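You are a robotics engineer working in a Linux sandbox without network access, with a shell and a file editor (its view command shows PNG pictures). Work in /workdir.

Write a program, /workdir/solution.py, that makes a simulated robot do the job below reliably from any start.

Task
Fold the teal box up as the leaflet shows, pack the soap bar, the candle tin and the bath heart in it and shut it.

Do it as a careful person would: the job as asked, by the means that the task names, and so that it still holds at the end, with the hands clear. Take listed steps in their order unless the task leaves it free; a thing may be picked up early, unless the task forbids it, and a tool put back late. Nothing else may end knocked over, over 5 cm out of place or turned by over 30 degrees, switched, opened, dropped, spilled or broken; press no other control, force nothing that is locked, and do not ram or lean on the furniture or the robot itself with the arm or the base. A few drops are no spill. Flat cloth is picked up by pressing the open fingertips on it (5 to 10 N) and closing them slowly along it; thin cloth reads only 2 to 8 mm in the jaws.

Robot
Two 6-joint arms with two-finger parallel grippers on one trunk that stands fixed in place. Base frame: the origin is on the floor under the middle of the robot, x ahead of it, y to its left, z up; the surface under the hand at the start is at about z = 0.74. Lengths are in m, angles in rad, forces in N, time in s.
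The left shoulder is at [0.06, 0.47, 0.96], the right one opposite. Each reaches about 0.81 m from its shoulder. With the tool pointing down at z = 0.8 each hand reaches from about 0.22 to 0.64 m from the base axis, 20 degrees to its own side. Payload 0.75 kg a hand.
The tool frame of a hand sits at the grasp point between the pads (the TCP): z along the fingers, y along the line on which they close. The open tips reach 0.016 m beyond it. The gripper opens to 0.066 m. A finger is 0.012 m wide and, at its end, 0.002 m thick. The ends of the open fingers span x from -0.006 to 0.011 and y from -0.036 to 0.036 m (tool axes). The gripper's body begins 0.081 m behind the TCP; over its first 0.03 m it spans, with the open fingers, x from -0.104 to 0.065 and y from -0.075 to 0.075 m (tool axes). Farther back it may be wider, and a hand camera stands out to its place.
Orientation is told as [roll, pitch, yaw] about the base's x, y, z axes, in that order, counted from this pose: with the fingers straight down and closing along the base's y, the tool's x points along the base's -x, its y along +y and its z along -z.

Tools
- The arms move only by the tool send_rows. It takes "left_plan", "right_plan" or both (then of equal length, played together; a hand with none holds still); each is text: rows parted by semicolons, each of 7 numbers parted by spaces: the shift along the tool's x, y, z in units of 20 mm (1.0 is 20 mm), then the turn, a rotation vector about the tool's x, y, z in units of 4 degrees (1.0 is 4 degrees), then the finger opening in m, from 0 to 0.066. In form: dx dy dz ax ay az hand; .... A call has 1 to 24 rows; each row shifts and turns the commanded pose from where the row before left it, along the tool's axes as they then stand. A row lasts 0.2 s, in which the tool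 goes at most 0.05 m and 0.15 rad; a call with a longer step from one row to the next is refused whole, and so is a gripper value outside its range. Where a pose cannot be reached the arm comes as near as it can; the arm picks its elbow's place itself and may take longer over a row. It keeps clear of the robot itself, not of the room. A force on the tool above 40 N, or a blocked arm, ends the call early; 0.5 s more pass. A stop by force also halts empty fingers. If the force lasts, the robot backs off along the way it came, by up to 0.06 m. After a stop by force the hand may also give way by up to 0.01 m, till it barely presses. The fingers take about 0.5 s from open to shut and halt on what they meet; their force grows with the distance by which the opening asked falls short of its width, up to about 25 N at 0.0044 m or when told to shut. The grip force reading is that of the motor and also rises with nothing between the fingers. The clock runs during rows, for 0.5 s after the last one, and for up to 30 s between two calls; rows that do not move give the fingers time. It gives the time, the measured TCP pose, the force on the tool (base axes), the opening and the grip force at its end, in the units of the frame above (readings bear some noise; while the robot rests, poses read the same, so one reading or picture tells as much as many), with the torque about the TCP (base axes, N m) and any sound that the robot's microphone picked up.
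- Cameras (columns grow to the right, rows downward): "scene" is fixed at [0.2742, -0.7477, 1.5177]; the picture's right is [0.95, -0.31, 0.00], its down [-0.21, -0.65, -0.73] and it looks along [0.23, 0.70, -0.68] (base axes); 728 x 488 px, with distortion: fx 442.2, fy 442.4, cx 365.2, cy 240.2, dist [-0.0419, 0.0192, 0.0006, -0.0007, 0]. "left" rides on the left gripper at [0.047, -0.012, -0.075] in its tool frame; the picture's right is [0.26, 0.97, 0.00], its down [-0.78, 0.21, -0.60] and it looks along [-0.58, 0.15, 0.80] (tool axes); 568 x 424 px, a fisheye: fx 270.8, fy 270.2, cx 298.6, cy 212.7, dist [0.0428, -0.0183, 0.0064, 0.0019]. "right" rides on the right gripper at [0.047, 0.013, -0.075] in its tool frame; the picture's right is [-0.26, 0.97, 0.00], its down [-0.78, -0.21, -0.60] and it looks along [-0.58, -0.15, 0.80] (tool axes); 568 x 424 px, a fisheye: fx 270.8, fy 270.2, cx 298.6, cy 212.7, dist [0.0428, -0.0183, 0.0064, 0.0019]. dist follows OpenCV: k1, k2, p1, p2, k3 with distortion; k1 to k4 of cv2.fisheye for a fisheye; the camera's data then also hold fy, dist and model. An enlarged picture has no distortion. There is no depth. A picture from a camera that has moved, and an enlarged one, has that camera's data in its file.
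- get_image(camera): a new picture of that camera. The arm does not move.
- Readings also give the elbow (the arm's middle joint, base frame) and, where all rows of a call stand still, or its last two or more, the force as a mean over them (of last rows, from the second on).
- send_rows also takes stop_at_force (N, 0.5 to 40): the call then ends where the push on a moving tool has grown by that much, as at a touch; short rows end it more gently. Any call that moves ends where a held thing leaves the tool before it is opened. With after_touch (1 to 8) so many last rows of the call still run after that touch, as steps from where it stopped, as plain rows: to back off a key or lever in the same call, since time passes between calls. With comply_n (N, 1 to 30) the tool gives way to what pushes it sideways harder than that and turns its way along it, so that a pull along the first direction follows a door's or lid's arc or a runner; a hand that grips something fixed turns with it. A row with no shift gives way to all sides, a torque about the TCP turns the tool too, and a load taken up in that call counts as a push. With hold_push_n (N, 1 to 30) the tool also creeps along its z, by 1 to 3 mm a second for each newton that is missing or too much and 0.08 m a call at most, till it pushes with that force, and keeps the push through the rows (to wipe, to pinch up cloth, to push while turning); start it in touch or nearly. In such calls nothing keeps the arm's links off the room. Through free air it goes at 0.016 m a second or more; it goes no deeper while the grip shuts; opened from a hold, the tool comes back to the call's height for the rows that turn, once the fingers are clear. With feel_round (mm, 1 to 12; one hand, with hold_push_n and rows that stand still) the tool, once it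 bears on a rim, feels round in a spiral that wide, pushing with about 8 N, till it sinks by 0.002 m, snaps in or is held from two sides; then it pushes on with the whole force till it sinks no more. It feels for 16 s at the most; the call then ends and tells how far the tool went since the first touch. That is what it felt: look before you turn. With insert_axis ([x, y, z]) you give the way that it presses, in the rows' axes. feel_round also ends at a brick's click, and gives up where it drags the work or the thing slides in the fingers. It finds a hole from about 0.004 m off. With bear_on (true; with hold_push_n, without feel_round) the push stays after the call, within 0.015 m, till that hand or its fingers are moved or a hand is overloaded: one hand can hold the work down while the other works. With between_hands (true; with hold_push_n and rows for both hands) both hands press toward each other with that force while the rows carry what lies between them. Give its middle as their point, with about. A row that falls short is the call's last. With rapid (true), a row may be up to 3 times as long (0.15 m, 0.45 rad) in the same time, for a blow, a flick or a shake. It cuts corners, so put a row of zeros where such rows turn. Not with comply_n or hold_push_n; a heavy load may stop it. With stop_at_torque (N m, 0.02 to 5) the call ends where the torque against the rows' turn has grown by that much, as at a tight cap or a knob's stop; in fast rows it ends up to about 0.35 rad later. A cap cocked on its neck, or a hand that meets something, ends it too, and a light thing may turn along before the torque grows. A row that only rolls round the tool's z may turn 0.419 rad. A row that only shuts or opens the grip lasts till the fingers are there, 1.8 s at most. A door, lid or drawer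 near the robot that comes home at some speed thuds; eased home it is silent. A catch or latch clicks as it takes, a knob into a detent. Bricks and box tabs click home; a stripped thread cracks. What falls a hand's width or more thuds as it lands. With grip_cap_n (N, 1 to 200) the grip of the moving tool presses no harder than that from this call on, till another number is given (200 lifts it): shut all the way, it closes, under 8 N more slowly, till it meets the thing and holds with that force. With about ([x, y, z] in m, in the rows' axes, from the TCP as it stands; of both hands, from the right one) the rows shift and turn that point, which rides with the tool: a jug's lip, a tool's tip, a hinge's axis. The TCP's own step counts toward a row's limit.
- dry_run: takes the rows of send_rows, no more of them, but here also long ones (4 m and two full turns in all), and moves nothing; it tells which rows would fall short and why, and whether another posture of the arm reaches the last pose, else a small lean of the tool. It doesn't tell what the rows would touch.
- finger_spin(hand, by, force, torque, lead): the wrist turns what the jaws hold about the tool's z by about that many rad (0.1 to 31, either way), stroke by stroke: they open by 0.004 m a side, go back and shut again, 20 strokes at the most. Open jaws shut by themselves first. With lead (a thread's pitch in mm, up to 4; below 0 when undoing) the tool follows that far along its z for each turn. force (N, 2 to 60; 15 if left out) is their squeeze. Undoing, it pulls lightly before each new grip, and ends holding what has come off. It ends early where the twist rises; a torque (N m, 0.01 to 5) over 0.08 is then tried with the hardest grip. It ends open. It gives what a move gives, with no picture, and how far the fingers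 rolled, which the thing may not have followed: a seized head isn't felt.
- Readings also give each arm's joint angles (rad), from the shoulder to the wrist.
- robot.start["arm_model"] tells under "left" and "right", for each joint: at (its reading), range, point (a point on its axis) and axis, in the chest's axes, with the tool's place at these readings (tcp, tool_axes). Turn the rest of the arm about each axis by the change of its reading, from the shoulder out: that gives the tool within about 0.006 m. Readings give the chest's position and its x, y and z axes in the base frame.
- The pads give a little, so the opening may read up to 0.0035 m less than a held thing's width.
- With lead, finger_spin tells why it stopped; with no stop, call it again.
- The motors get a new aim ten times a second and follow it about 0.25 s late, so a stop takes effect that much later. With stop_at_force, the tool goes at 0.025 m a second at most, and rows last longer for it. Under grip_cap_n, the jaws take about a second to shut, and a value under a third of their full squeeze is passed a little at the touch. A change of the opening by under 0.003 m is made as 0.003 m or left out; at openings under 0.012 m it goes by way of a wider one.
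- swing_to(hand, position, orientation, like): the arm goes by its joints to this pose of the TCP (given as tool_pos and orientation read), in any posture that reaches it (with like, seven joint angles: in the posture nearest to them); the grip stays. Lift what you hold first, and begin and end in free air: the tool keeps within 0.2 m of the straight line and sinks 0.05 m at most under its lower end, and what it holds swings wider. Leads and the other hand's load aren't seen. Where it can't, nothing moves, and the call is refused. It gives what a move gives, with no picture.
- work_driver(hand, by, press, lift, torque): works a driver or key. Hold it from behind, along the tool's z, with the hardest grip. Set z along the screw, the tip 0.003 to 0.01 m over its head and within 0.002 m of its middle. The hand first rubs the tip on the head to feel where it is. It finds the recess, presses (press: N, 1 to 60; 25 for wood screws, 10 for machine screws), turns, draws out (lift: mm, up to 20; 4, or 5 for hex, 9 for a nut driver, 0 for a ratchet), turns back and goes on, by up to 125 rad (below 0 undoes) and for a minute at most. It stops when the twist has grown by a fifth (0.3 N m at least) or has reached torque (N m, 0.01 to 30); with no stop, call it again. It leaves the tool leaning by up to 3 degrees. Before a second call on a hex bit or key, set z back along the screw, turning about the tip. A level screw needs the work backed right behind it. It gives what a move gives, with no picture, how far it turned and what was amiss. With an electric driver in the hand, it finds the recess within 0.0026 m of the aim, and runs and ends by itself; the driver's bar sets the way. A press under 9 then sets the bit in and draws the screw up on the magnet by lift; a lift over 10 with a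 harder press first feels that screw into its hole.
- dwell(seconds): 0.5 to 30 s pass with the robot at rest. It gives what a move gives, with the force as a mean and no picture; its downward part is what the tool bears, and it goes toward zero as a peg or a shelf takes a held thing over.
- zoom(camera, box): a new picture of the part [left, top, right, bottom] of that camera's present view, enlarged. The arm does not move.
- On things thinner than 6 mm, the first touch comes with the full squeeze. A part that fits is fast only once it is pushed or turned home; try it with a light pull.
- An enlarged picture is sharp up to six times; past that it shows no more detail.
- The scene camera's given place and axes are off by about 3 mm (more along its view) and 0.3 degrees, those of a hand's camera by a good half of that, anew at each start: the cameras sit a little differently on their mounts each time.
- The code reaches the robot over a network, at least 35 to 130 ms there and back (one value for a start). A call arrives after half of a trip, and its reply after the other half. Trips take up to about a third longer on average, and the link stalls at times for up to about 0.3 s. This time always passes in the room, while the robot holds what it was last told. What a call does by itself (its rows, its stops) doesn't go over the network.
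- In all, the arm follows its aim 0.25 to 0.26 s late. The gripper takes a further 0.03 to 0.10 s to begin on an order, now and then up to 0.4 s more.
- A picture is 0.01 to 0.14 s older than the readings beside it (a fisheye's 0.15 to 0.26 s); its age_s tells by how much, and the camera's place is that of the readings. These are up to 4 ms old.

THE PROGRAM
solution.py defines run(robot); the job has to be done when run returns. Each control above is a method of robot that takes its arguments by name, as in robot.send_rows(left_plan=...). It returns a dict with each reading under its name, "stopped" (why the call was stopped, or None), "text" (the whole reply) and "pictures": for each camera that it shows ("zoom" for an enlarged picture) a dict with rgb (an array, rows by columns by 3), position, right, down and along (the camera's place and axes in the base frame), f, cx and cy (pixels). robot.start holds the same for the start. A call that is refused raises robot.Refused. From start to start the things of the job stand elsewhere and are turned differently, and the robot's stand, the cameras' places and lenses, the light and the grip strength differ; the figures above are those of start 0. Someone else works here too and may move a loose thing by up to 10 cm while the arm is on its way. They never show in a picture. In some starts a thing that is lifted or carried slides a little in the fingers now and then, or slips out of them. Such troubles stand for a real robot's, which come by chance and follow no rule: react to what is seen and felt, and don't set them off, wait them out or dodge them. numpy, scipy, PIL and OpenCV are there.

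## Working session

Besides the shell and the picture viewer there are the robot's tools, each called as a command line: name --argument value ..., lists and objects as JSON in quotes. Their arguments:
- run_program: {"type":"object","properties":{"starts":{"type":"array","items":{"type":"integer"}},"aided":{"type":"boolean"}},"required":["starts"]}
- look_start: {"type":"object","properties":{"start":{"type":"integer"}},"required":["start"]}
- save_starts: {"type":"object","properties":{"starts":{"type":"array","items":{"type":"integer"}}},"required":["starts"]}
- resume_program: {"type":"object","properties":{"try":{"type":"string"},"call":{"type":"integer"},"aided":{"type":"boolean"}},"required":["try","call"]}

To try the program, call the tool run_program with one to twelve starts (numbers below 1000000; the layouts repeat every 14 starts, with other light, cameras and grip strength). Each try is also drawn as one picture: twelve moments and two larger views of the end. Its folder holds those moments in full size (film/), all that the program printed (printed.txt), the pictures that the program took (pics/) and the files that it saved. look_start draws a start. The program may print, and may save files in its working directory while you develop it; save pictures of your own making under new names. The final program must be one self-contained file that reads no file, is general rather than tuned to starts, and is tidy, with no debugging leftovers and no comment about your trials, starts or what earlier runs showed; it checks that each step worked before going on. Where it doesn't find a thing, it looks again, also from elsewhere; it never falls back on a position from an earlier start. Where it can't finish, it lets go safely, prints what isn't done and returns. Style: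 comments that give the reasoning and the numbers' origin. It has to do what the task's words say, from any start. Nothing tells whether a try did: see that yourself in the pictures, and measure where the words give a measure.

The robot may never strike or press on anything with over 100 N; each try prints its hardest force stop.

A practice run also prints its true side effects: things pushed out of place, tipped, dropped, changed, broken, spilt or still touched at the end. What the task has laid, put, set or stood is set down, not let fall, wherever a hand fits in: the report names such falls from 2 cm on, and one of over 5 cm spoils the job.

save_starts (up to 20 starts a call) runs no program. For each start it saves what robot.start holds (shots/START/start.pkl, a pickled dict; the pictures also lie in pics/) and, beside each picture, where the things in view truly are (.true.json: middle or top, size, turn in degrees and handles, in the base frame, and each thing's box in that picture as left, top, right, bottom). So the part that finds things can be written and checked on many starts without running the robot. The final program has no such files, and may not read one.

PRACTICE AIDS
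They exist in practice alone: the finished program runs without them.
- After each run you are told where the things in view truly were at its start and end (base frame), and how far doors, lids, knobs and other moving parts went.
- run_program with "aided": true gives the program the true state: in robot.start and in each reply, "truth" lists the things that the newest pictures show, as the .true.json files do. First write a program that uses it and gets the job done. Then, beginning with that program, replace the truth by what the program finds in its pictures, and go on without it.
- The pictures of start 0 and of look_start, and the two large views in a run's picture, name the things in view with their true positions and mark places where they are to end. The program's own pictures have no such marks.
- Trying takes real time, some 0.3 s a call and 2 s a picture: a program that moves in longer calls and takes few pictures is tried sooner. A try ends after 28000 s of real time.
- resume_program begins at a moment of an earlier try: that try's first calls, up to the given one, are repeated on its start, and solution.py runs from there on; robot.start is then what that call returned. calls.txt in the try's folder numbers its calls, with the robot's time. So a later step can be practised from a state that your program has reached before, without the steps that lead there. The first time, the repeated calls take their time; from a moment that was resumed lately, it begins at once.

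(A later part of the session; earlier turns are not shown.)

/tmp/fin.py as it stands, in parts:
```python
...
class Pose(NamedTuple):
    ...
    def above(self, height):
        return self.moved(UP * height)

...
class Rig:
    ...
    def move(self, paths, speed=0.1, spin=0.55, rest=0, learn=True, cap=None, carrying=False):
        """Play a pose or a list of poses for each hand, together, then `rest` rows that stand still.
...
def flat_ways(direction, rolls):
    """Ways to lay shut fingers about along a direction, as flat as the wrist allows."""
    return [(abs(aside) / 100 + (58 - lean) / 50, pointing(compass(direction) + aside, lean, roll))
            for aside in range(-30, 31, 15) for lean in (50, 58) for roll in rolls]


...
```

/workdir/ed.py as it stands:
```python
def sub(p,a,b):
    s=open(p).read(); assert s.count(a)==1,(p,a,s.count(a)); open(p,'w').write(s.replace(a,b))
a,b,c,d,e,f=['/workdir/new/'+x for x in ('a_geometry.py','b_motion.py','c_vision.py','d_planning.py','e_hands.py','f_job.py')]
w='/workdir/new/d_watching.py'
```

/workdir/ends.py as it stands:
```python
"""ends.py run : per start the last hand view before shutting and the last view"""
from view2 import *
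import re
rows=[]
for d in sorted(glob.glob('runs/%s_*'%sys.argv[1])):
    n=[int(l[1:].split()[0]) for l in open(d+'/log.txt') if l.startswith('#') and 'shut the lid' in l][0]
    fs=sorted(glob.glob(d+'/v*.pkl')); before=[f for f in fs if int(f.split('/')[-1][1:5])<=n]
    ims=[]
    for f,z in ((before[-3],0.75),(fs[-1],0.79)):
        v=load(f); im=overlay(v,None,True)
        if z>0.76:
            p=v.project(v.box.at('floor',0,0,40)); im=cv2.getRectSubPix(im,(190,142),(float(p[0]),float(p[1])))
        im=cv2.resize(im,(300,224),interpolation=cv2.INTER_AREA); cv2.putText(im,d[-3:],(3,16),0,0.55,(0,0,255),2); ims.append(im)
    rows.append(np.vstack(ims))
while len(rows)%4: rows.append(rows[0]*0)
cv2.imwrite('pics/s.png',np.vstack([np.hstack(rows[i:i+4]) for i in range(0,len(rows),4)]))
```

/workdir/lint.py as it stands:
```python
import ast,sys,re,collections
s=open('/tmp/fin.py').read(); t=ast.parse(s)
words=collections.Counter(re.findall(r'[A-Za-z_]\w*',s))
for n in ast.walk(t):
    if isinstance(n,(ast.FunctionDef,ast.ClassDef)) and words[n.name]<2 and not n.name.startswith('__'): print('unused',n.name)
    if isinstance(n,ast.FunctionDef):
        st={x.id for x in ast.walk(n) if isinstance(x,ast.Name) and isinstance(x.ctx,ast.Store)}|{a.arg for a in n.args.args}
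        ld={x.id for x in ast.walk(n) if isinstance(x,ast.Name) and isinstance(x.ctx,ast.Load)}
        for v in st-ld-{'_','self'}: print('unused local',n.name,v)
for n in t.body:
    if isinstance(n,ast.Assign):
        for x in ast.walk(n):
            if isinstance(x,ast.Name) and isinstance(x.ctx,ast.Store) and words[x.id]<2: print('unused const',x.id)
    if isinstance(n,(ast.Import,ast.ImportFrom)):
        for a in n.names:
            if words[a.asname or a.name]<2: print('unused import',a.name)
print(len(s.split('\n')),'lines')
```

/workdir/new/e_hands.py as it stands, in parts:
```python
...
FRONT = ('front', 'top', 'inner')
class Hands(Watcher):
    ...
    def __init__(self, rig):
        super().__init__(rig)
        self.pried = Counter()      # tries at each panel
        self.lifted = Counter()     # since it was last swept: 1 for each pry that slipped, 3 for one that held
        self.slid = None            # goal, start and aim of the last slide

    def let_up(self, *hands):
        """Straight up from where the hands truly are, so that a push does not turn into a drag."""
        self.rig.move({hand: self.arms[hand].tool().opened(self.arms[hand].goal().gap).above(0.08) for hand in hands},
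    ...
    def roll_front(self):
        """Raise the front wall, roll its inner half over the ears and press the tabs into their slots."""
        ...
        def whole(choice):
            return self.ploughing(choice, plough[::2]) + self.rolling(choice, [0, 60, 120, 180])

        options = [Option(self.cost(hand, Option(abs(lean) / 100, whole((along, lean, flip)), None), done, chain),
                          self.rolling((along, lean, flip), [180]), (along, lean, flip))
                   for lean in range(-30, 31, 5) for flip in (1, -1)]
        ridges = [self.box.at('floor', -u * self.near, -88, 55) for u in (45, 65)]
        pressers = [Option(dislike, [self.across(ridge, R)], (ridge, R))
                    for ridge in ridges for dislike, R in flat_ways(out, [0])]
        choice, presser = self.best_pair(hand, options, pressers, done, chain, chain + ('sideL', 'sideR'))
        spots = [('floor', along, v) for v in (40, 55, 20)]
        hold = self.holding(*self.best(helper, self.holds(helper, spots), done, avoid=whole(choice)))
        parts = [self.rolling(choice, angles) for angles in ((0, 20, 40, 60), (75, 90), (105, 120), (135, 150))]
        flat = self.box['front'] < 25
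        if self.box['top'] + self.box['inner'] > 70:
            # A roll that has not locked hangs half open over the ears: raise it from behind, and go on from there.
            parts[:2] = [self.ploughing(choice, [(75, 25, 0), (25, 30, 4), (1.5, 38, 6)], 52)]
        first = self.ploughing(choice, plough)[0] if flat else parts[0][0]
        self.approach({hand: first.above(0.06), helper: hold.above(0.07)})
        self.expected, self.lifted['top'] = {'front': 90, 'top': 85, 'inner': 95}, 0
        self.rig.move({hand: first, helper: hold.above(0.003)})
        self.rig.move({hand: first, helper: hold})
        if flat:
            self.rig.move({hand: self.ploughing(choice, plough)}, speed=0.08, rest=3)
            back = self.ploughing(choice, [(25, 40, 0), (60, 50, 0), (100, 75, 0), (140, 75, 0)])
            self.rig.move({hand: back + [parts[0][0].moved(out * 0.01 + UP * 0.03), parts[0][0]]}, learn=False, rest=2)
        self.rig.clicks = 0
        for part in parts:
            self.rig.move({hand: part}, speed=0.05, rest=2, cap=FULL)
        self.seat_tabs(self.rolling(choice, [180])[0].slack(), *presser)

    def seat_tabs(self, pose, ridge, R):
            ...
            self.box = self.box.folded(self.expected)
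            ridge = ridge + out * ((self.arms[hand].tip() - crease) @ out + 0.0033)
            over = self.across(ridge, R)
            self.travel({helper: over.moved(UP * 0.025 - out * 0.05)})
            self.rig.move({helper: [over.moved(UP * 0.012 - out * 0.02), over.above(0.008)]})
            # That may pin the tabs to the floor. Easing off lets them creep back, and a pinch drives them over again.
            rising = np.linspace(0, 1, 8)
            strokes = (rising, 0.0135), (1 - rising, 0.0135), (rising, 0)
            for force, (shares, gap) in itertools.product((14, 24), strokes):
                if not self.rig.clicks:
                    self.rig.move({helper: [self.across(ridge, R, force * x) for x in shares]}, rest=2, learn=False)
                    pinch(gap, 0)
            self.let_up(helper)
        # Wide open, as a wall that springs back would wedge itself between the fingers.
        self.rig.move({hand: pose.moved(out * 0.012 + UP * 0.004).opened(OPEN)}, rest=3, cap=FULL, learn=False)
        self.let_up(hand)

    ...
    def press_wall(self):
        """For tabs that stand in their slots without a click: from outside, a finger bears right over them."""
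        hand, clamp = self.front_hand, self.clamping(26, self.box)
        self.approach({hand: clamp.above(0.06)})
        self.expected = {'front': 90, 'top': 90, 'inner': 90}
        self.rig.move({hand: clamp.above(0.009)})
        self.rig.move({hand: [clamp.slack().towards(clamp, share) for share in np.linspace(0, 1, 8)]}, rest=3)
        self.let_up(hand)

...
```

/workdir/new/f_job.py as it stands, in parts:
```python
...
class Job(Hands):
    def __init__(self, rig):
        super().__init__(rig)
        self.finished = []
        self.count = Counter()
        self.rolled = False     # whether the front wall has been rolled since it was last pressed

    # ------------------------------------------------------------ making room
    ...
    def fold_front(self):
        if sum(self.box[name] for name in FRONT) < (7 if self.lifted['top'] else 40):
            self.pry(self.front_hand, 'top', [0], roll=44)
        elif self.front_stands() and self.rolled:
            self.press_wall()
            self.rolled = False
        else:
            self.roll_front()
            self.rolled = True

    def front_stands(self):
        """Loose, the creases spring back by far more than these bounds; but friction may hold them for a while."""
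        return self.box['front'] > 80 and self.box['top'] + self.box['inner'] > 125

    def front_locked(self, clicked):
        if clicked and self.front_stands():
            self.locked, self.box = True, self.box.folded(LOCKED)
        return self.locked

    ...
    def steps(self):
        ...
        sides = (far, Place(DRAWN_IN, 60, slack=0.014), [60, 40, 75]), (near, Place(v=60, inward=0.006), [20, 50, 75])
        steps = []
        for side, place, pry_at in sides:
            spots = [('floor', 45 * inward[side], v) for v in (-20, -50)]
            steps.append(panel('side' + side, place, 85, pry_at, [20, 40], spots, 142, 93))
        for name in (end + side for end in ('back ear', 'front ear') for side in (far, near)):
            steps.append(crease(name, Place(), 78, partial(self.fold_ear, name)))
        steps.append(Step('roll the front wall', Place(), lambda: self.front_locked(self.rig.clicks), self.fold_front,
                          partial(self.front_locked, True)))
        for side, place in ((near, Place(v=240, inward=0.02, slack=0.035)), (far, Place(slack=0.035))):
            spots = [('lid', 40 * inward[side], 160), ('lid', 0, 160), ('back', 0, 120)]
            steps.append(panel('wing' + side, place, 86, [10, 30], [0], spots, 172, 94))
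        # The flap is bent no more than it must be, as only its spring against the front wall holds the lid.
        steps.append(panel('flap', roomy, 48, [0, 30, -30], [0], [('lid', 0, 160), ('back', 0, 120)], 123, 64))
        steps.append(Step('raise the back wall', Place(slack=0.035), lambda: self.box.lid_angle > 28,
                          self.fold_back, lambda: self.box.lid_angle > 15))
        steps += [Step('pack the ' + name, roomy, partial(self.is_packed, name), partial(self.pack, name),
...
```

```bash
cd /workdir && cat > /tmp/e1.py <<'EOF'
from ed import *
sub(f, """        self.rolled = False     # whether the front wall has been rolled since it was last pressed
""", "")
sub(f, """        elif self.front_stands() and self.rolled:
            self.press_wall()
            self.rolled = False
        else:
            self.roll_front()
            self.rolled = True
""", """        elif self.front_stands() and self.pressed < self.rolled:
            self.press_wall()
        else:
            self.roll_front()
""")
sub(f, """                          partial(self.front_locked, True)))""", """                          lambda: self.front_locked(self.pressed >= 3)))""")
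sub(e, """        self.slid = None            # goal, start and aim of the last slide
""", """        self.slid = None            # goal, start and aim of the last slide
        self.rolled = 0             # how often the front wall has been rolled
        self.pressed = 0            # and after which of those times it was last pressed
""")
sub(e, """                    for ridge in ridges for dislike, R in flat_ways(out, [0])]
""", """                    for ridge in ridges for dislike, R in flat_ways(out, [30, -30] if self.rolled % 2 else [0])]
""")
sub(e, """        self.rig.clicks = 0
        for part in parts:""", """        self.rig.clicks, self.rolled = 0, self.rolled + 1
        for part in parts:""")
sub(e, "itertools.product((14, 24), strokes)", "itertools.product((14, 24, 18), strokes)")
sub(e, """        self.expected = {'front': 90, 'top': 90, 'inner': 90}
        self.rig.move({hand: clamp.above(0.009)})""", """        self.expected, self.pressed = dict.fromkeys(FRONT, 90), self.rolled
        self.rig.move({hand: clamp.above(0.009)})""")
EOF
python3 /tmp/e1.py 2>&1 || PYTHONPATH=. python3 /tmp/e1.py; cat build2.py; cat new/d_watching.py
```

```text
"""build2.py [final] [cp=FILE] [stop=STEP] [extra=FILE]"""
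import sys,base64,glob
a=dict(x.split('=') if '=' in x else (x,1) for x in sys.argv[1:])
s='\n\n'.join(open(f).read().strip('\n')+'\n' for f in sorted(glob.glob('/workdir/new/[a-f]_*.py')))
if 'final' not in a:
    s+=open('/workdir/dev2.py').read()+'STATE=%r\nSTOP=%r\n'%([base64.b64encode(open(x,'rb').read()) for x in a['cp'].split(',')] if 'cp' in a else None,a.get('stop'))
    if 'extra' in a: s+=open(a['extra']).read()
compile(s,'solution.py','exec'); open(a.get('out','/workdir/solution.py'),'w').write(s)
# ---------------------------------------------------------------- keeping track

# Looks at the flat blank that set every joint differently: (x, y) from its middle, z, heading, lean, roll.
CALIBRATION = [(-0.04, 0.15, 0.90, 40, 10, 0), (-0.04, 0.15, 0.84, 80, 30, -50), (0, 0.13, 0.83, 30, 30, 50),
               (-0.06, 0.16, 0.84, 60, 5, -70), (-0.02, 0.14, 0.82, 70, 20, 70), (-0.03, 0.14, 0.86, 50, 25, 0)]
# Further views of each hand's half of the table: x, y, z, heading, lean.
SURVEY = [(0.36, 0.42, 1.0, 70, 5), (0.33, 0.30, 1.04, 0, 0), (0.45, 0.25, 1.04, 40, 0), (0.33, 0.14, 1.06, 20, 0),
          (0.36, 0.45, 1.04, -20, 0)]
LOCKED = {'front': 90, 'top': 87, 'inner': 93, 'sideL': 91, 'sideR': 91, 'front earL': 90, 'front earR': 90}


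class Watcher(Planner):
    """Keeps what is believed about the box and the gifts in step with the pictures."""

    def __init__(self, rig):
        super().__init__(rig)
        self.expected = {}        # what the last operation should have done to the creases
        self.worked = set()       # creases that may no longer be flat
        self.locked = False       # whether the front wall's tabs are in their slots
        self.packed = {}          # name: (u, v) in the box
        self.alarms = 0

    def picture(self, name):
        view = self.rig.picture(name)
        if self.leaflet:
            view.ignore(self.leaflet.tiles())
        if 'candle tin' in self.gifts:
            view.hide(self.gifts['candle tin'].point, GIFTS['candle tin'])
        return view

    def calibrate(self, views):
        """Find the blank, and from views of it the true angles of the joints and the true places of the cameras."""
        sightings, box = [], None

        def take_in(new):
            for view in new:
                view.posed(self.rig)
                sighting = box and (sight_blank(view, box) or sight_blank(view, search_box([view], box, 0.06, 8)))
                if not sighting:
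                    # The blank lies across in front of the robot, its lid to the left or to the right.
                    both = [sight_blank(view, search_box([view], Box([0.38, 0, yaw]), 0.24, 88)) for yaw in (0, np.pi)]
                    sighting = max((x for x in both if x and x.support > 100), key=lambda x: x.support, default=None)
                sightings.extend([sighting] if sighting else [])
            return adjust(self.rig, sightings)[0] if sightings else None

        self.box = (box := take_in(views)) or self.box
        self.park()
        views += [self.rig.picture(name) for name in ('scene', *HANDS)]
        self.box = (box := take_in(views[-3:])) or self.box
        middle = np.clip(self.box.at('floor', 0, 50)[:2], [0.36, -0.08], [0.43, 0.08])
        for x, y, z, heading, lean, roll in CALIBRATION:
            self.rig.move({hand: Pose(np.r_[middle + [x, s * y], z], pointing(-s * heading, lean, s * roll), OPEN)
                           for hand, s in SIGN.items()}, speed=0.15, rest=1)
            views += [self.rig.picture(hand) for hand in HANDS]
            box = take_in(views[-2:])
        if sightings:
            sightings = [x for x, misfit in zip(sightings, adjust(self.rig, sightings)[1]) if misfit < 3]
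        if min(sum(x.view.name == hand for x in sightings) for hand in HANDS) < 5:
            raise Trouble('the flat blank was not seen well enough')
        self.box = adjust(self.rig, sightings)[0]
        for view in views:
            view.posed(self.rig)
        self.leaflet = find_leaflet(views[:6], self.box) or find_leaflet(views, self.box)
        for view in views if self.leaflet else ():
            view.ignore(self.leaflet.tiles())
        self.table = table_map(views)
        self.assign_hands()
        self.note_gifts(views[:6])

    def track(self, views, before):
        """The box that fits the views best: as the last operation should have left it, or else as it was."""
        names = [name for name in PANELS if name in self.expected]
        fixed = LOCKED if self.locked and self.rig.clicks else ()
        doubts = {name: 40 if name in names else 6 for name in PANELS if name in self.worked and name not in fixed}

        def fit(box):
            box = fit_box(views, box, {})
            return fit_box(views, scan_creases(views, box, names * 2), doubts)

        def badness(box):
            return wrongness(views, box)

        box = fit(self.box)
        if badness(box) > 0.01:
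            starts = [self.box, before]
            box = min([box, fit(before)] + [fit(search_box(views, x, 0.14, 40)) for x in starts], key=badness)
        if badness(box) > 0.01:
            names = list(doubts)
            box = min(box, fit(box), key=badness)
        if badness(box) > 0.05:
            box = min(box, fit(search_box(views, before, 0.3, 180)), key=badness)
        return box, badness(box)

    def look(self):
        """Bring the belief about the box and the gifts up to date."""
        before = self.box
        self.worked |= set(self.expected)
        self.box = self.box.folded(self.expected)
        self.park()
        views = [self.picture(hand) for hand in HANDS]
        box, wrong = self.track(views, before)
        for place in SURVEY[1:4]:
            if wrong > 0.025:
                self.box = box
                views = self.survey(place) + [self.picture('scene')]
                box, wrong = self.track(views, before)
                self.park()
        if wrong > 0.05:
            raise Stuck('the box cannot be made out any more')
        self.expected = {}
        self.move_packed(box)
        self.note_gifts(views)

    def move_packed(self, box):
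        self.box = box
        for name, spot in self.packed.items():
            self.gifts[name] = self.gifts[name]._replace(point=box.at('floor', *spot, 1.5))

    def survey(self, place):
        x, y, z, heading, lean = place
        self.travel({hand: Pose(np.r_[x, s * y, z], pointing(-s * heading, lean), OPEN) for hand, s in SIGN.items()})
        return [self.picture(hand) for hand in HANDS]

    def note_gifts(self, views):
        """Take over the nearest sight of each loose gift. Tells whether one has come near the box."""
        came = False
        for name in GIFTS.keys() - self.packed.keys():
            finds = [find_gift(view, name) for view in views]
            finds = [x for x in finds if x and (x.range < 0.45 or name not in self.gifts)]
            if finds:
                old, self.gifts[name] = self.gifts.get(name), min(finds, key=lambda x: x.range)
                moved = old is None or np.linalg.norm(old.point - self.gifts[name].point) > 0.02
                came |= moved and self.in_the_way(name, self.gifts[name].point, [self.box])
        return came

    def find_gifts(self):
        self.note_gifts([self.picture('scene')])
        for place in SURVEY:
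            if len(self.gifts) < len(GIFTS):
                self.note_gifts(self.survey(place))

    def approach(self, goals):
        """Travel to just before a touch, and make sure there that nothing has been moved meanwhile."""
        self.travel(goals)
        view = self.picture(max(goals, key=lambda hand: goals[hand].gap))
        self.check_box(view)
        if self.note_gifts([view]):
            raise Trouble('a gift has been moved')

    def check_box(self, view, tolerance=0.009):
        # After two false alarms in a row, the look from above that followed each of them is trusted.
        if self.alarms < 2 and wrongness([view], self.box, tolerance) > 0.012:
            self.alarms += 1
            raise Trouble('the box is not where it was')
```

```bash
cd /workdir && grep -n "rolled\|pressed" new/*.py; cat dev2.py; python3 build2.py cp=runs/069_start137/cp0252.pkl "stop=fold the wingR" 2>&1 | tail -1; ls runs/069_start137 | head -40
```

```text
new/d_planning.py:73:    """Ways to point shut fingers at a point, each with how much it is disliked: upright and unrolled is best."""
new/d_planning.py:176:            'rolled wrist': (170 - np.abs(q[:, [3, 5]]).max()) / 20,
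new/e_hands.py:17:        self.rolled = 0             # how often the front wall has been rolled
new/e_hands.py:18:        self.pressed = 0            # and after which of those times it was last pressed
new/e_hands.py:271:                    for ridge in ridges for dislike, R in flat_ways(out, [30, -30] if self.rolled % 2 else [0])]
new/e_hands.py:289:        self.rig.clicks, self.rolled = 0, self.rolled + 1
new/e_hands.py:339:        self.expected, self.pressed = dict.fromkeys(FRONT, 90), self.rolled
new/f_job.py:73:        elif self.front_stands() and self.pressed < self.rolled:
new/f_job.py:128:                          lambda: self.front_locked(self.pressed >= 3)))


# ======== development hooks (not part of the final program)
import base64, sys, os, pickle, types, time, traceback, zlib
np.set_printoptions(precision=1, suppress=True, linewidth=220)
NAMES={'teal box':'floor','teal box lid':'lid','teal box inner wall':'inner','teal box back wall':'back','teal box front wall':'front','teal box wall top':'top','teal box right side':'sideR','teal box left side':'sideL','teal box right lid wing':'wingR','teal box left lid wing':'wingL','teal box right front ear':'front earR','teal box left front ear':'front earL','teal box right back ear':'back earR','teal box left back ear':'back earL','teal box lid flap':'flap'}
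_mod=types.ModuleType('solmod'); sys.modules['solmod']=_mod
for _c in (Pose,Box,Chain,Row,Arm,Rig,Find,Leaflet,Job,View,Sighting,Place): _c.__module__='solmod'; setattr(_mod,_c.__name__,_c)
class D: n=0; t=0.; truth={}; job=None; saving=True; oracle=False; sense={}
def log(*a,f='log.txt'):
    s=' '.join(str(x) for x in a)+'\n'
    open(f,'a').write(s)
    if f=='log.txt': open('moves.txt','a').write('== '+s)
def short(n): return n.replace('front ear','fe').replace('back ear','be').replace('side','s').replace('wing','w')
def who(k=2):
    fr=sys._getframe(k); return '%s:%d'%(fr.f_code.co_name,fr.f_lineno)
def print(*a): log('PRINT #%d'%D.n,*a); __builtins__['print'](*a) if isinstance(__builtins__,dict) else __builtins__.print(*a)
def wrap_method(cls,name):
    def deco(f):
        old=getattr(cls,name); setattr(cls,name,lambda *a,**k: f(old,*a,**k)); return f
    return deco
@wrap_method(Rig,'call')
def _(old,self,tool,**k):
    class Spy:
        Refused=self.robot.Refused
        def __getattr__(s,name):
            def f(**kk):
                D.n+=1; r=getattr(rb,name)(**kk); D.t=r.get('time',D.t); D.reply=r
                D.truth.update({t['name']:dict(t,n=D.n) for t in r.get('truth') or [] if 'pictures' in r and r['pictures']})
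                D.now={NAMES[t['name']]:t['now'] for t in r.get('truth') or [] if 'now' in t and t['name'] in NAMES}
                for line in r['text'].split('\n'):
                    if line.startswith('heard'): log('   #%d'%D.n,line[:110],f='moves.txt' if 'click' in line else 'log.txt')
                if 'command' in r['text'] and not r.get('stopped'): log('   #%d text:'%D.n,[l[:260] for l in r['text'].split('\n') if 'command' in l])
                if r.get('stopped'): log('   #%d stop:'%D.n,r['stopped'][:130],f='moves.txt')
                return r
            return f
    rb=self.robot; self.robot=Spy()
    try: return old(self,tool,**k)
    finally: self.robot=rb
@wrap_method(Rig,'move')
def _(old,self,paths,*a,**k):
    w=who(3)
    try: old(self,paths,*a,**k)
    finally:
        s=''
        for h in paths:
            arm=self.arms[h]; b=D.job.box; tip=arm.tip()
            s+=' | %s uvz %s err %s F %s w %.1f sq %.0f'%(h[0],np.r_[b.local(tip),(tip[2]-TABLE)*1000].round().astype(int),((arm.tool().p-arm.goal().p)*1000).round().astype(int),arm.force.round().astype(int),arm.width*1000,arm.squeeze)
        log('#%d %s'%(D.n,w)+s,*['%s %.0f'%(short(n),D.now[n]) for n in D.job.expected if n in D.now],f='moves.txt')
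@wrap_method(Rig,'picture')
def _(old,self,name):
    v=old(self,name); v.n=D.n
    if D.saving:
        p=D.reply['pictures'][name]
        pickle.dump(dict(pic=dict(p,rgb=cv2.imencode('.png',p['rgb'])[1]),name=name,camera=tuple(v.camera[:2]),q=getattr(v,'q',None),lens=getattr(v,'lens',None),truth=D.reply.get('truth'),box=(D.job.box.pose,D.job.box.angles),leaflet=D.job.leaflet,width=self.arms[name].width if name!='scene' else 0,by=who(4)),open('v%04d_%s.pkl'%(D.n,name[0]),'wb'))
    return v
def tight(job,hand,path,*a,**k):
    m=job.margins(hand,path,*a,**k); return ' '.join('%s=%.2f'%(n.replace(' ','_'),x) for n,x in m.items() if x<0.35),min(m.values())
@wrap_method(Planner,'best')
def _(old,self,hand,options,*a,**k):
    c=old(self,hand,options,*a,**k); o=[x for x in options if x.choice is c][0]; s,m=tight(self,hand,o.path,*a,**k)
    if s: log('   plan',who(3),hand[0],s,f='log.txt' if m<0.1 else 'moves.txt')
    return c
@wrap_method(Planner,'best_pair')
def _(old,self,hand,options,helpers,box=None,touch=(),helper_touch=()):
    a,b=old(self,hand,options,helpers,box,touch,helper_touch); A=[x for x in options if x.choice is a][0]; B=[x for x in helpers if x.choice is b][0]
    for h,o,t,av in ((hand,A,touch,B.path),(other(hand),B,helper_touch,None)):
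        s,m=tight(self,h,o.path,box,t,av)
        if s: log('   plan',who(3),h[0],s,f='log.txt' if m<0.1 else 'moves.txt')
    return a,b
@wrap_method(Hands,'plan_carry')
def _(old,self,name,*a):
    r=old(self,name,*a); s,m=tight(self,r[1],r[2:],touch=(name,),avoid=[self.arms[other(r[1])].goal()])
    if s and who(3).startswith('carry'): log('   plan',who(3),r[1][0],s,f='log.txt' if m<0.1 else 'moves.txt')
    return r
@wrap_method(Planner,'route')
def _(old,self,goals,held=0.):
    lack,legs=old(self,goals,held)
    if lack>0.002 or len(legs)>1: log('   route',who(4),'lack %.1f legs %d'%(lack*1000,len(legs)),f='log.txt' if lack>0.004 else 'moves.txt')
    return lack,legs
@wrap_method(Hands,'drag')
def _(old,self,name,spot): log('   drag',name,self.gifts[name].point[:2]*1000,spot[:2]*1000); old(self,name,spot)
_wrongness=wrongness
def wrongness(views,box,*a):
    w=0. if D.oracle else _wrongness(views,box,*a); c=who()
    if not c.startswith('badness'): log('   #%d wrongness %.3f'%(D.n,w),who(3),f='log.txt' if w>0.008 else 'moves.txt')
    return w
@wrap_method(Job,'track')
def _(old,self,*a):
    box,w=old(self,*a); D.wrong=w
    if w>0.025: log('   #%d track wrong %.3f'%(D.n,w))
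    return box,w
def truth_of_box(box,T):
    N={NAMES[n]:t for n,t in T.items() if n in NAMES}; B=box.folded({n:t['now'] for n,t in N.items() if 'now' in t})
    names=[n for n in N if not n.startswith('wing')]
    if len(names)<3: return None,N
    mid=lambda n:(PANELS[n].outline.min(0)+PANELS[n].outline.max(0))*500
    A=np.array([B.local(B.at(n,*mid(n)[:2]))/1000 for n in names]); Bt=np.array([N[n]['centre'][:2] for n in names])
    a,b=A-A.mean(0),Bt-Bt.mean(0); yaw=np.arctan2((a[:,0]*b[:,1]-a[:,1]*b[:,0]).sum(),(a*b).sum())
    return B.placed(np.r_[Bt.mean(0)-turn(UP*yaw)[:2,:2]@A.mean(0),yaw]),N
def gifts_line(job,T):
    return ' '.join('%s(%.0f,%.0f)%s'%(n.split()[0],*f.point[:2]*1000,'e%.0f'%(1000*np.linalg.norm(f.point[:2]-T[n]['centre'][:2])) if n in T else '') for n,f in job.gifts.items())
@wrap_method(Job,'look')
def _(old,self):
    ex=dict(self.expected); before=self.box; n0=D.n; D.wrong=0; old(self)
    T={k:t for k,t in D.truth.items() if t['n']>n0}; B,N=truth_of_box(self.box,T); b=self.box
    s='  look #%d %.0fs (%.0f,%.0f,%.1f) w%.3f'%(D.n,D.t,*b.pose[:2]*1000,np.degrees(b.pose[2]),D.wrong)
    if B: s+=' e(%.0f,%.0f,%.1f)'%(*(b.pose-B.pose)[:2]*1000,np.degrees(wrap(b.pose[2]-B.pose[2])))
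    for n in PANELS:
        if n in ex or abs(b[n]-before[n])>6 or (B and abs(b[n]-B[n])>7 and not (self.locked and n in LOCKED)): s+=' %s %.0f'%(short(n),b[n])+('/%.0f'%B[n] if B and n in N else '')
    key={n:f.point for n,f in self.gifts.items()}
    if key.keys()!=D.sense.keys() or any(np.linalg.norm(key[n]-D.sense[n])>0.012 for n in key) or any(n in T and np.linalg.norm(key[n][:2]-T[n]['centre'][:2])>0.012 for n in key): s+=' '+gifts_line(self,T); D.sense=key
    log(s)
@wrap_method(Job,'attempt')
def _(old,self,action,*a):
    if D.saving and self.lid_hand:
        rb=self.rig.robot; self.rig.robot=None; t=self.table; self.table=(t/CELL).clip(0,255).astype(np.uint8)
        open('cp%04d.pkl'%D.n,'wb').write(zlib.compress(pickle.dumps((self,D.n)))); self.rig.robot=rb; self.table=t
    log('#%d'%D.n,self.steps()[len(self.finished)].name if self.lid_hand else '',getattr(action,'__name__','').replace('<lambda>',''),*[x if isinstance(x,str) else x*[1000,1000,57.3] for x in a if isinstance(x,(str,np.ndarray))])
    c=time.process_time(); old(self,action,*a)
    log('   cpu %.1f'%(time.process_time()-c),f='moves.txt')
    if STOP and STOP in self.finished+[self.steps()[len(self.finished)].name]*bool(self.steps()[len(self.finished)].done()): raise SystemExit
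@wrap_method(Job,'calibrate')
def _(old,self,views):
    old(self,views)
    if D.oracle: return
    for h,a in self.arms.items(): log('  ',h,'off',np.degrees(a.offset),'mount',a.mount[:3]*1000,np.degrees(a.mount[3:]),f='moves.txt')
    log('   leaflet',self.leaflet and '%.0f,%.0f,%.0f'%(*self.leaflet.foot[:2]*1000,compass(self.leaflet.axes[:,0])-90))
_adjust=adjust
def adjust(rig,s):
    b,m=_adjust(rig,s); log('   adjust',len(s),[x.support for x in s],m,f='moves.txt'); return b,m
@wrap_method(Job,'__init__')
def _(old,self,rig): old(self,rig); D.job=self
_run=run
def run(robot):
    D.now={}
    try:
        if STATE:
            job,D.n=min((pickle.loads(zlib.decompress(base64.b64decode(x))) for x in STATE),key=lambda x: sum(np.abs(a.reading.p-robot.start[h+'_tool_pos']).sum() for h,a in x[0].arms.items())); job.rig.robot=robot; job.table=job.table.astype(np.float32)*CELL; D.job=job
            if 'patch' in globals(): patch(job)
            try: job.carry_on(); print('done')
            except Stuck as e: print('stuck',e)
        else: _run(robot)
    except SystemExit: log('stopped on purpose')
    except Exception: log(traceback.format_exc())
    log('end #%d %.0f s'%(D.n,D.t),dict((k,v) for k,v in D.job.count.items() if v>2))
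calls.txt
cp0026.pkl
cp0033.pkl
cp0052.pkl
cp0070.pkl
cp0080.pkl
cp0090.pkl
cp0102.pkl
cp0114.pkl
cp0130.pkl
cp0140.pkl
cp0150.pkl
cp0162.pkl
cp0179.pkl
cp0194.pkl
cp0209.pkl
cp0224.pkl
cp0239.pkl
cp0252.pkl
cp0289.pkl
cp0322.pkl
cp0358.pkl
cp0368.pkl
cp0380.pkl
cp0394.pkl
cp0407.pkl
cp0419.pkl
cp0431.pkl
cp0444.pkl
cp0457.pkl
cp0470.pkl
cp0482.pkl
cp0503.pkl
cp0520.pkl
cp0537.pkl
cp0559.pkl
cp0581.pkl
cp0598.pkl
cp0615.pkl
cp0637.pkl
```

```bash
cd /workdir && echo 'def patch(job): job.rolled=0; job.pressed=0' > /tmp/p.py; python3 build2.py cp=runs/069_start137/cp0252.pkl,runs/069_start115/cp0210.pkl "stop=roll the front wall" extra=/tmp/p.py; cat S M
```

```text
#!/usr/bin/env python3
"""S run_dir [from_call] : one line per operation"""
import sys,re,glob
for d in sorted(glob.glob('/workdir/runs/%s*'%sys.argv[1])):
    lo=int(sys.argv[2]) if len(sys.argv)>2 else 0; hi=int(sys.argv[3]) if len(sys.argv)>3 else 9999; out=[]; n=0
    print('---',d[14:])
    for l in open(d+'/log.txt').read().split('\n'):
        if l.startswith('#'): n=int(l[1:].split()[0]); out.append([n,re.sub('fold the | the|clear_away|fold_','',l).strip()])
        elif out: out[-1][1]+=' ¦ '+re.sub(r'look #\d+ \d+s |w0.00\d|PRINT |Backing off: |\(the readings.*','',l.strip()).replace('  ',' ')
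    for n,l in out:
        if lo<=n<=hi: print(l[:420])
#!/bin/bash
# M run from to
cat /workdir/runs/$1*/moves.txt | awk -v a=$2 -v b=$3 '{if(match($0,/#[0-9]+/)) n=substr($0,RSTART+1,RLENGTH-1)+0; if(n>=a&&n<=b) print}' | sed 's/  */ /g; s/\[ /[/g; s/ uvz//g; s/ err / e/g; s/ F / F/g; s/ sq / q/g' | cut -c1-${4:-170}
```

resume_program --try "069_start137" --call 252 --aided true

```text
start 137: the program ran to its end; ended at 598 s after 26 calls; force stops 0; side effects: none; picture: runs/075_start137/film.png
truly, at the start (base frame, m): teal box middle [0.44, -0.056, 0.741], turned -7.0 degrees; soap bar middle [0.328, 0.366, 0.752], turned -107.0 degrees; teal box inside top [0.441, -0.054, 0.743], turned -7.0 degrees; candle tin middle [0.587, -0.309, 0.753], turned 100.0 degrees; bath heart middle [0.482, 0.382, 0.751], turned 118.0 degrees; teal box left lid wing middle [0.369, 0.188, 0.741], turned to 0.0 degrees (shut 90.0, open 0.0); teal box lid middle [0.469, 0.171, 0.741], turned to 0.0 degrees (shut 90.0, open 0.0); teal box left back ear middle [0.344, 0.074, 0.741], turned to 0.0 degrees (shut 90.0, open 0.0); teal box lid flap middle [0.483, 0.278, 0.741], turned to 0.0 degrees (shut 90.0, open 0.0); teal box back wall middle [0.455, 0.06, 0.741], turned to -0.0 degrees (shut 90.0, open 0.0); teal box left side middle [0.329, -0.042, 0.741], turned to 0.0 degrees (shut 90.0, open 0.0); teal box left front ear middle [0.314, -0.159, 0.741], turned to -0.0 degrees (shut 90.0, open 0.0); teal box front wall middle [0.426, -0.172, 0.741], turned to -0.0 degrees (shut 90.0, open 0.0); teal box right lid wing middle [0.571, 0.162, 0.741], turned to 0.0 degrees (shut 90.0, open 0.0); teal box wall top middle [0.422, -0.201, 0.741], turned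 to -0.0 degrees (shut 90.0, open 0.0); teal box inner wall middle [0.418, -0.229, 0.741], turned to 0.0 degrees (shut 90.0, open 0.0)
truly, at the end (base frame, m): teal box middle [0.374, -0.018, 0.742], turned 1.0 degrees; soap bar middle [0.331, 0.567, 0.752], turned -107.0 degrees; teal box inside top [0.374, -0.016, 0.743], turned 1.0 degrees; candle tin middle [0.587, -0.309, 0.753], turned 100.0 degrees; bath heart middle [0.448, 0.603, 0.751], turned 117.0 degrees; teal box wall top middle [0.375, -0.107, 0.793], turned to 79.6 degrees (shut 90.0, open 0.0); teal box front wall middle [0.375, -0.11, 0.767], turned to 89.6 degrees (shut 90.0, open 0.0); teal box inner wall middle [0.375, -0.103, 0.769], turned to 99.4 degrees (shut 90.0, open 0.0); teal box lid flap middle [0.37, 0.319, 0.742], turned to 0.3 degrees (shut 90.0, open 0.0); teal box lid middle [0.371, 0.211, 0.741], turned to 0.0 degrees (shut 90.0, open 0.0); teal box left lid wing middle [0.269, 0.213, 0.742], turned to 0.1 degrees (shut 90.0, open 0.0); teal box right lid wing middle [0.473, 0.216, 0.742], turned to 0.1 degrees (shut 90.0, open 0.0); teal box back wall middle [0.373, 0.099, 0.741], turned to -0.0 degrees (shut 90.0, open 0.0); teal box left back ear middle [0.315, 0.069, 0.767], turned to 90.8 degrees (shut 90.0, open 0.0); teal box left side middle [0.288, -0.019, 0.767], turned to 90.8 degrees (shut 90.0, open 0.0); teal box right back ear middle [0.431, 0.071, 0.767], turned to 89.6 degrees (shut 90.0, open 0.0)
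truly, parts that move: teal box left lid wing turns from 90 (shut) to 0 (open) degrees: 0 at the start, 0 to 0.1 on the way, 0.1 at the end; teal box lid turns from 90 (shut) to 0 (open) degrees: 0 at the start, 0 to 0 on the way, 0 at the end; teal box left back ear turns from 90 (shut) to 0 (open) degrees: 0 at the start, 0 to 92.4 on the way, 90.8 at the end; teal box lid flap turns from 90 (shut) to 0 (open) degrees: 0 at the start, 0 to 0.3 on the way, 0.3 at the end; teal box back wall turns from 90 (shut) to 0 (open) degrees: -0 at the start, -0.1 to -0 on the way, -0 at the end; teal box left side turns from 90 (shut) to 0 (open) degrees: 0 at the start, 0 to 90.9 on the way, 90.8 at the end; teal box left front ear turns from 90 (shut) to 0 (open) degrees: -0 at the start, -0 to 95.6 on the way, 89.6 at the end; teal box front wall turns from 90 (shut) to 0 (open) degrees: -0 at the start, -0 to 90.7 on the way, 89.6 at the end
```

resume_program --try "069_start115" --call 210 --aided true

```text
start 115: the program ran to its end; ended at 588 s after 52 calls; force stops 0; side effects: none; picture: runs/076_start115/film.png
truly, at the start (base frame, m): teal box middle [0.386, -0.167, 0.741], turned 14.0 degrees; soap bar middle [0.598, 0.287, 0.752], turned -10.0 degrees; teal box inside top [0.385, -0.166, 0.743], turned 14.0 degrees; candle tin middle [0.446, -0.468, 0.753], turned 71.0 degrees; bath heart middle [0.282, 0.26, 0.751], turned 35.0 degrees; teal box front wall middle [0.415, -0.281, 0.741], turned to -0.0 degrees (shut 90.0, open 0.0); teal box wall top middle [0.422, -0.309, 0.741], turned to -0.0 degrees (shut 90.0, open 0.0); teal box inner wall middle [0.429, -0.336, 0.741], turned to 0.0 degrees (shut 90.0, open 0.0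); teal box left front ear middle [0.306, -0.309, 0.741], turned to -0.0 degrees (shut 90.0, open 0.0); teal box lid middle [0.329, 0.055, 0.741], turned to 0.0 degrees (shut 90.0, open 0.0); teal box left lid wing middle [0.229, 0.033, 0.741], turned to 0.0 degrees (shut 90.0, open 0.0); teal box left side middle [0.277, -0.195, 0.741], turned to 0.0 degrees (shut 90.0, open 0.0); teal box lid flap middle [0.302, 0.159, 0.741], turned to 0.0 degrees (shut 90.0, open 0.0); teal box right front ear middle [0.523, -0.253, 0.741], turned to -0.0 degrees (shut 90.0, open 0.0); teal box right side middle [0.494, -0.139, 0.741], turned to 0.0 degrees (shut 90.0, open 0.0); teal box back wall middle [0.357, -0.054, 0.741], turned to -0.0 degrees (shut 90.0, open 0.0)
truly, at the end (base frame, m): teal box middle [0.368, -0.011, 0.742], turned 2.0 degrees; soap bar middle [0.598, 0.287, 0.752], turned -10.0 degrees; teal box inside top [0.368, -0.01, 0.743], turned 2.0 degrees; candle tin middle [0.446, -0.468, 0.753], turned 71.0 degrees; bath heart middle [0.548, 0.394, 0.751], turned 34.0 degrees; teal box wall top middle [0.371, -0.1, 0.793], turned to 89.8 degrees (shut 90.0, open 0.0); teal box front wall middle [0.371, -0.103, 0.767], turned to 89.4 degrees (shut 90.0, open 0.0); teal box inner wall middle [0.371, -0.096, 0.767], turned to 89.4 degrees (shut 90.0, open 0.0); teal box lid flap middle [0.357, 0.325, 0.742], turned to 0.0 degrees (shut 90.0, open 0.0); teal box lid middle [0.361, 0.218, 0.741], turned to 0.1 degrees (shut 90.0, open 0.0); teal box right lid wing middle [0.463, 0.225, 0.742], turned to 0.2 degrees (shut 90.0, open 0.0); teal box left lid wing middle [0.259, 0.218, 0.742], turned to 0.1 degrees (shut 90.0, open 0.0); teal box left side middle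 [0.281, -0.014, 0.767], turned to 89.2 degrees (shut 90.0, open 0.0); teal box back wall middle [0.364, 0.106, 0.742], turned to -0.1 degrees (shut 90.0, open 0.0); teal box right back ear middle [0.424, 0.079, 0.767], turned to 90.1 degrees (shut 90.0, open 0.0); teal box left back ear middle [0.307, 0.074, 0.767], turned to 91.9 degrees (shut 90.0, open 0.0)
truly, parts that move: teal box front wall turns from 90 (shut) to 0 (open) degrees: -0 at the start, -0 to 91 on the way, 89.4 at the end; teal box wall top turns from 90 (shut) to 0 (open) degrees: -0 at the start, -0 to 89.8 on the way, 89.8 at the end; teal box inner wall turns from 90 (shut) to 0 (open) degrees: 0 at the start, 0 to 111 on the way, 89.4 at the end; teal box left front ear turns from 90 (shut) to 0 (open) degrees: -0 at the start, -0 to 102.6 on the way, 89.6 at the end; teal box lid turns from 90 (shut) to 0 (open) degrees: 0 at the start, 0 to 0.1 on the way, 0.1 at the end; teal box left lid wing turns from 90 (shut) to 0 (open) degrees: 0 at the start, 0 to 0.1 on the way, 0.1 at the end; teal box left side turns from 90 (shut) to 0 (open) degrees: 0 at the start, 0 to 89.9 on the way, 89.2 at the end; teal box lid flap turns from 90 (shut) to 0 (open) degrees: 0 at the start, 0 to 0 on the way, 0 at the end
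```

```bash
cd /workdir && ./S 075; ./S 076; ./M 075 262 300 200; ./M 076 220 300 200
```

```text
--- 075_start137
#252 roll front wall front ¦ plan roll_front:1694 r other_arm=0.04 ¦ (368,-15,0.9) e(-5,3,0.2) front 91/90 top 80/80 inner 95/99 candle(583,-304)e6 soap(324,567)e7 bath(437,601)e11 ¦ stopped on purpose ¦ end #278 598 s {('fold the sideR', 'preparing'): 5, 'fold the sideR': 3, 'roll the front wall': 3} ¦ 
--- 076_start115
#210 roll front wall front ¦ plan roll_front:1694 r other_arm=0.04 ¦ (374,-5,1.9) e(-2,-2,-0.0) front 90/90 top 79/74 inner 88/104 feR 88/90 soap(597,283)e4 candle(445,-471)e3 bath(546,390)e4
#254 roll front wall front ¦ (367,-15,1.8) e(-2,-3,-0.1) front 89/89 top 82/90 inner 84/89 ¦ stopped on purpose ¦ end #262 588 s {('fold the sideR', 'preparing'): 3, 'roll the front wall': 4} ¦ 
#262 roll_front:1713 | r [-48 -80 41] e[-3 2 -4] F[-2 -3 9] w 23.6 q2 front 91 top 98 inner 26
#263 roll_front:1713 | r [-44 -78 25] e[0 2 0] F[-3 -7 8] w 23.9 q4 front 91 top 98 inner 54
#264 pinch:1723 | r [-43 -77 10] e[2 2 2] F[-2 -4 7] w 27.4 q4 front 90 top 98 inner 59
#265 pinch:1723 | r [-43 -86 12] e[2 2 3] F[0 2 1] w 8.4 q21 front 90 top 71 inner 109
#266 let_up:1444 | l [-47 42 77] e[-2 0 -5] F[-1 1 -1] w 0.0 q20 front 90 top 71 inner 109
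#268 travel:1256 | l [66 -48 79] e[1 0 -3] F[-4 3 2] w 0.0 q20 front 90 top 71 inner 109
#269 seat_tabs:1738 | l [66 -97 63] e[1 0 -2] F[-2 4 2] w 0.0 q21 front 90 top 71 inner 109
#270 seat_tabs:1744 | l [66 -99 56] e[1 -1 0] F[0 -1 16] w 0.0 q21 front 90 top 71 inner 109
 #271 heard: click, click
#271 pinch:1723 | r [-42 -89 11] e[3 -1 2] F[-1 -3 0] w 13.3 q0 front 90 top 80 inner 100
#272 let_up:1444 | l [64 -99 128] e[-2 0 -8] F[0 0 -3] w 0.0 q21 front 90 top 80 inner 99
#273 seat_tabs:1748 | r [-42 -101 13] e[2 -1 0] F[1 4 -2] w 66.1 q0 front 90 top 80 inner 99
#274 let_up:1444 | r [-40 -102 93] e[2 -1 0] F[-1 0 -1] w 66.1 q0 front 90 top 80 inner 99
#276 travel:1256 | l [-18 295 243] e[-5 -4 -1] F[2 -3 1] w 65.7 q0 | r [-6 -197 244] e[1 -2 1] F[-1 0 -2] w 66.1 q0 front 90 top 80 inner 99
== look #278 598s (368,-15,0.9) w0.001 e(-5,3,0.2) front 91/90 top 80/80 inner 95/99 candle(583,-304)e6 soap(324,567)e7 bath(437,601)e11
 cpu 6.0
== stopped on purpose
== end #278 598 s {('fold the sideR', 'preparing'): 5, 'fold the sideR': 3, 'roll the front wall': 3}
 #220 stop: stopped in row 6 (right hand): the held thing left the tool; the commanded pose is now the measured one
#221 roll_front:1713 | r [-48 -80 39] e[-3 2 -6] F[3 -1 4] w 23.7 q2 front 90 top 61 inner 75
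#222 roll_front:1713 | r [-47 -79 25] e[-2 1 -1] F[-2 -7 8] w 24.1 q6 front 91 top 69 inner 85
#223 pinch:1723 | r [-45 -79 8] e[0 1 -1] F[-1 -3 4] w 26.3 q2 front 88 top 71 inner 90
#224 pinch:1723 | r [-45 -87 7] e[0 1 -2] F[2 6 -6] w 8.5 q25 front 90 top 69 inner 111
#225 let_up:1444 | l [-47 42 80] e[-1 1 -4] F[0 1 -1] w 0.0 q20 front 90 top 69 inner 111
#228 travel:1256 | l [63 -51 82] e[-2 -1 1] F[-2 3 2] w 0.0 q19 front 90 top 69 inner 111
#229 seat_tabs:1738 | l [63 -100 63] e[-2 0 -2] F[-3 4 2] w 0.0 q19 front 90 top 69 inner 111
#230 seat_tabs:1744 | l [65 -102 57] e[0 -2 1] F[-3 2 18] w 0.0 q19 front 90 top 69 inner 111
#231 pinch:1723 | r [-44 -91 7] e[1 -3 -1] F[1 3 -2] w 13.3 q1 front 90 top 69 inner 109
#232 seat_tabs:1744 | l [68 -103 59] e[2 -3 2] F[1 -1 1] w 0.0 q19 front 90 top 67 inner 107
#233 pinch:1723 | r [-44 -88 9] e[1 0 0] F[0 0 0] w 14.1 q2 front 90 top 67 inner 107
#234 seat_tabs:1744 | l [66 -99 57] e[1 1 1] F[2 -4 13] w 0.0 q19 front 90 top 69 inner 106
#235 pinch:1723 | r [-45 -87 9] e[0 1 0] F[0 3 0] w 8.1 q25 front 90 top 71 inner 109
#236 seat_tabs:1744 | l [66 -98 57] e[1 1 1] F[0 -2 25] w 0.0 q19 front 90 top 72 inner 109
#237 pinch:1723 | r [-44 -89 9] e[1 -1 0] F[2 4 -1] w 13.7 q1 front 90 top 73 inner 106
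#238 seat_tabs:1744 | l [66 -99 59] e[1 0 2] F[2 -3 -1] w 0.0 q19 front 90 top 73 inner 106
#239 pinch:1723 | r [-44 -88 9] e[1 0 1] F[-2 -2 1] w 13.3 q0 front 90 top 73 inner 106
#240 seat_tabs:1744 | l [67 -100 57] e[2 -1 0] F[-2 3 26] w 0.0 q19 front 90 top 74 inner 105
#241 pinch:1723 | r [-44 -88 9] e[1 0 1] F[0 -3 0] w 8.1 q25 front 90 top 75 inner 105
#242 seat_tabs:1744 | l [67 -101 56] e[2 -1 0] F[-1 0 19] w 0.0 q19 front 90 top 74 inner 106
#243 pinch:1723 | r [-44 -89 8] e[0 -1 0] F[0 1 0] w 13.3 q0 front 90 top 75 inner 104
#244 seat_tabs:1744 | l [66 -102 57] e[1 -2 0] F[-2 2 2] w 0.0 q19 front 90 top 75 inner 104
#245 pinch:1723 | r [-44 -89 9] e[1 -1 1] F[-1 -1 1] w 13.3 q0 front 90 top 75 inner 104
#246 seat_tabs:1744 | l [65 -99 57] e[0 1 0] F[3 -7 16] w 0.0 q18 front 90 top 75 inner 104
#247 pinch:1723 | r [-45 -88 9] e[0 0 0] F[-1 1 9] w 8.1 q25 front 90 top 75 inner 105
#248 let_up:1444 | l [62 -98 128] e[-2 1 -8] F[0 0 -2] w 0.0 q19 front 90 top 76 inner 105
#249 seat_tabs:1748 | r [-44 -103 11] e[1 -3 -2] F[2 2 -2] w 65.9 q0 front 90 top 74 inner 104
#250 let_up:1444 | r [-43 -104 91] e[1 -1 0] F[-1 0 -1] w 65.9 q0 front 90 top 74 inner 104
#252 travel:1256 | l [-16 292 243] e[1 3 0] F[2 -2 0] w 65.9 q0 | r [-16 -207 244] e[0 -2 0] F[0 0 -2] w 65.9 q0 front 90 top 74 inner 104
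== look #254 568s (374,-5,1.9) w0.000 e(-2,-2,-0.0) front 90/90 top 79/74 inner 88/104 feR 88/90 soap(597,283)e4 candle(445,-471)e3 bath(546,390)e4
 cpu 7.8
== #254 roll the front wall fold_front
#255 travel:1256 | r [-2 -77 115] e[-2 0 0] F[1 0 2] w 0.0 q20
 #256 wrongness 0.000 approach:1412
#257 press_wall:1762 | r [1 -77 66] e[0 0 1] F[-2 -1 1] w 0.0 q20 front 90 top 74 inner 104
 #258 heard: click, click
#258 press_wall:1763 | r [0 -75 55] e[0 2 0] F[-2 1 26] w 0.0 q19 front 90 top 89 inner 90
#259 let_up:1444 | r [-1 -74 133] e[-1 1 -2] F[0 -1 -2] w 0.0 q19 front 89 top 90 inner 89
#260 travel:1256 | r [-22 -206 242] e[-1 0 -2] F[0 0 -1] w 65.9 q0 front 89 top 90 inner 89
== look #262 588s (367,-15,1.8) w0.000 e(-2,-3,-0.1) front 89/89 top 82/90 inner 84/89
 cpu 5.4
== stopped on purpose
== end #262 588 s {('fold the sideR', 'preparing'): 3, 'roll the front wall': 4}
```

```bash
cd /workdir && python3 build2.py && python3 build2.py final out=/tmp/fin.py; python3 lint.py; rm -rf new_077; cp -r new new_077; python3 ends.py 069
```

```text
unused run
2245 linesTraceback (most recent call last):
  File "/workdir/ends.py", line 6, in <module>
    n=[int(l[1:].split()[0]) for l in open(d+'/log.txt') if l.startswith('#') and 'shut the lid' in l][0]
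      ~~~~~~~~~~~~~~~~~~~~~~~~~~~~~~~~~~~~~~~~~~~~~~~~~~~~~~~~~~~~~~~~~~~~~~~~~~~~~~~~~~~~~~~~~~~~~~~~^^^
IndexError: list index out of range
```

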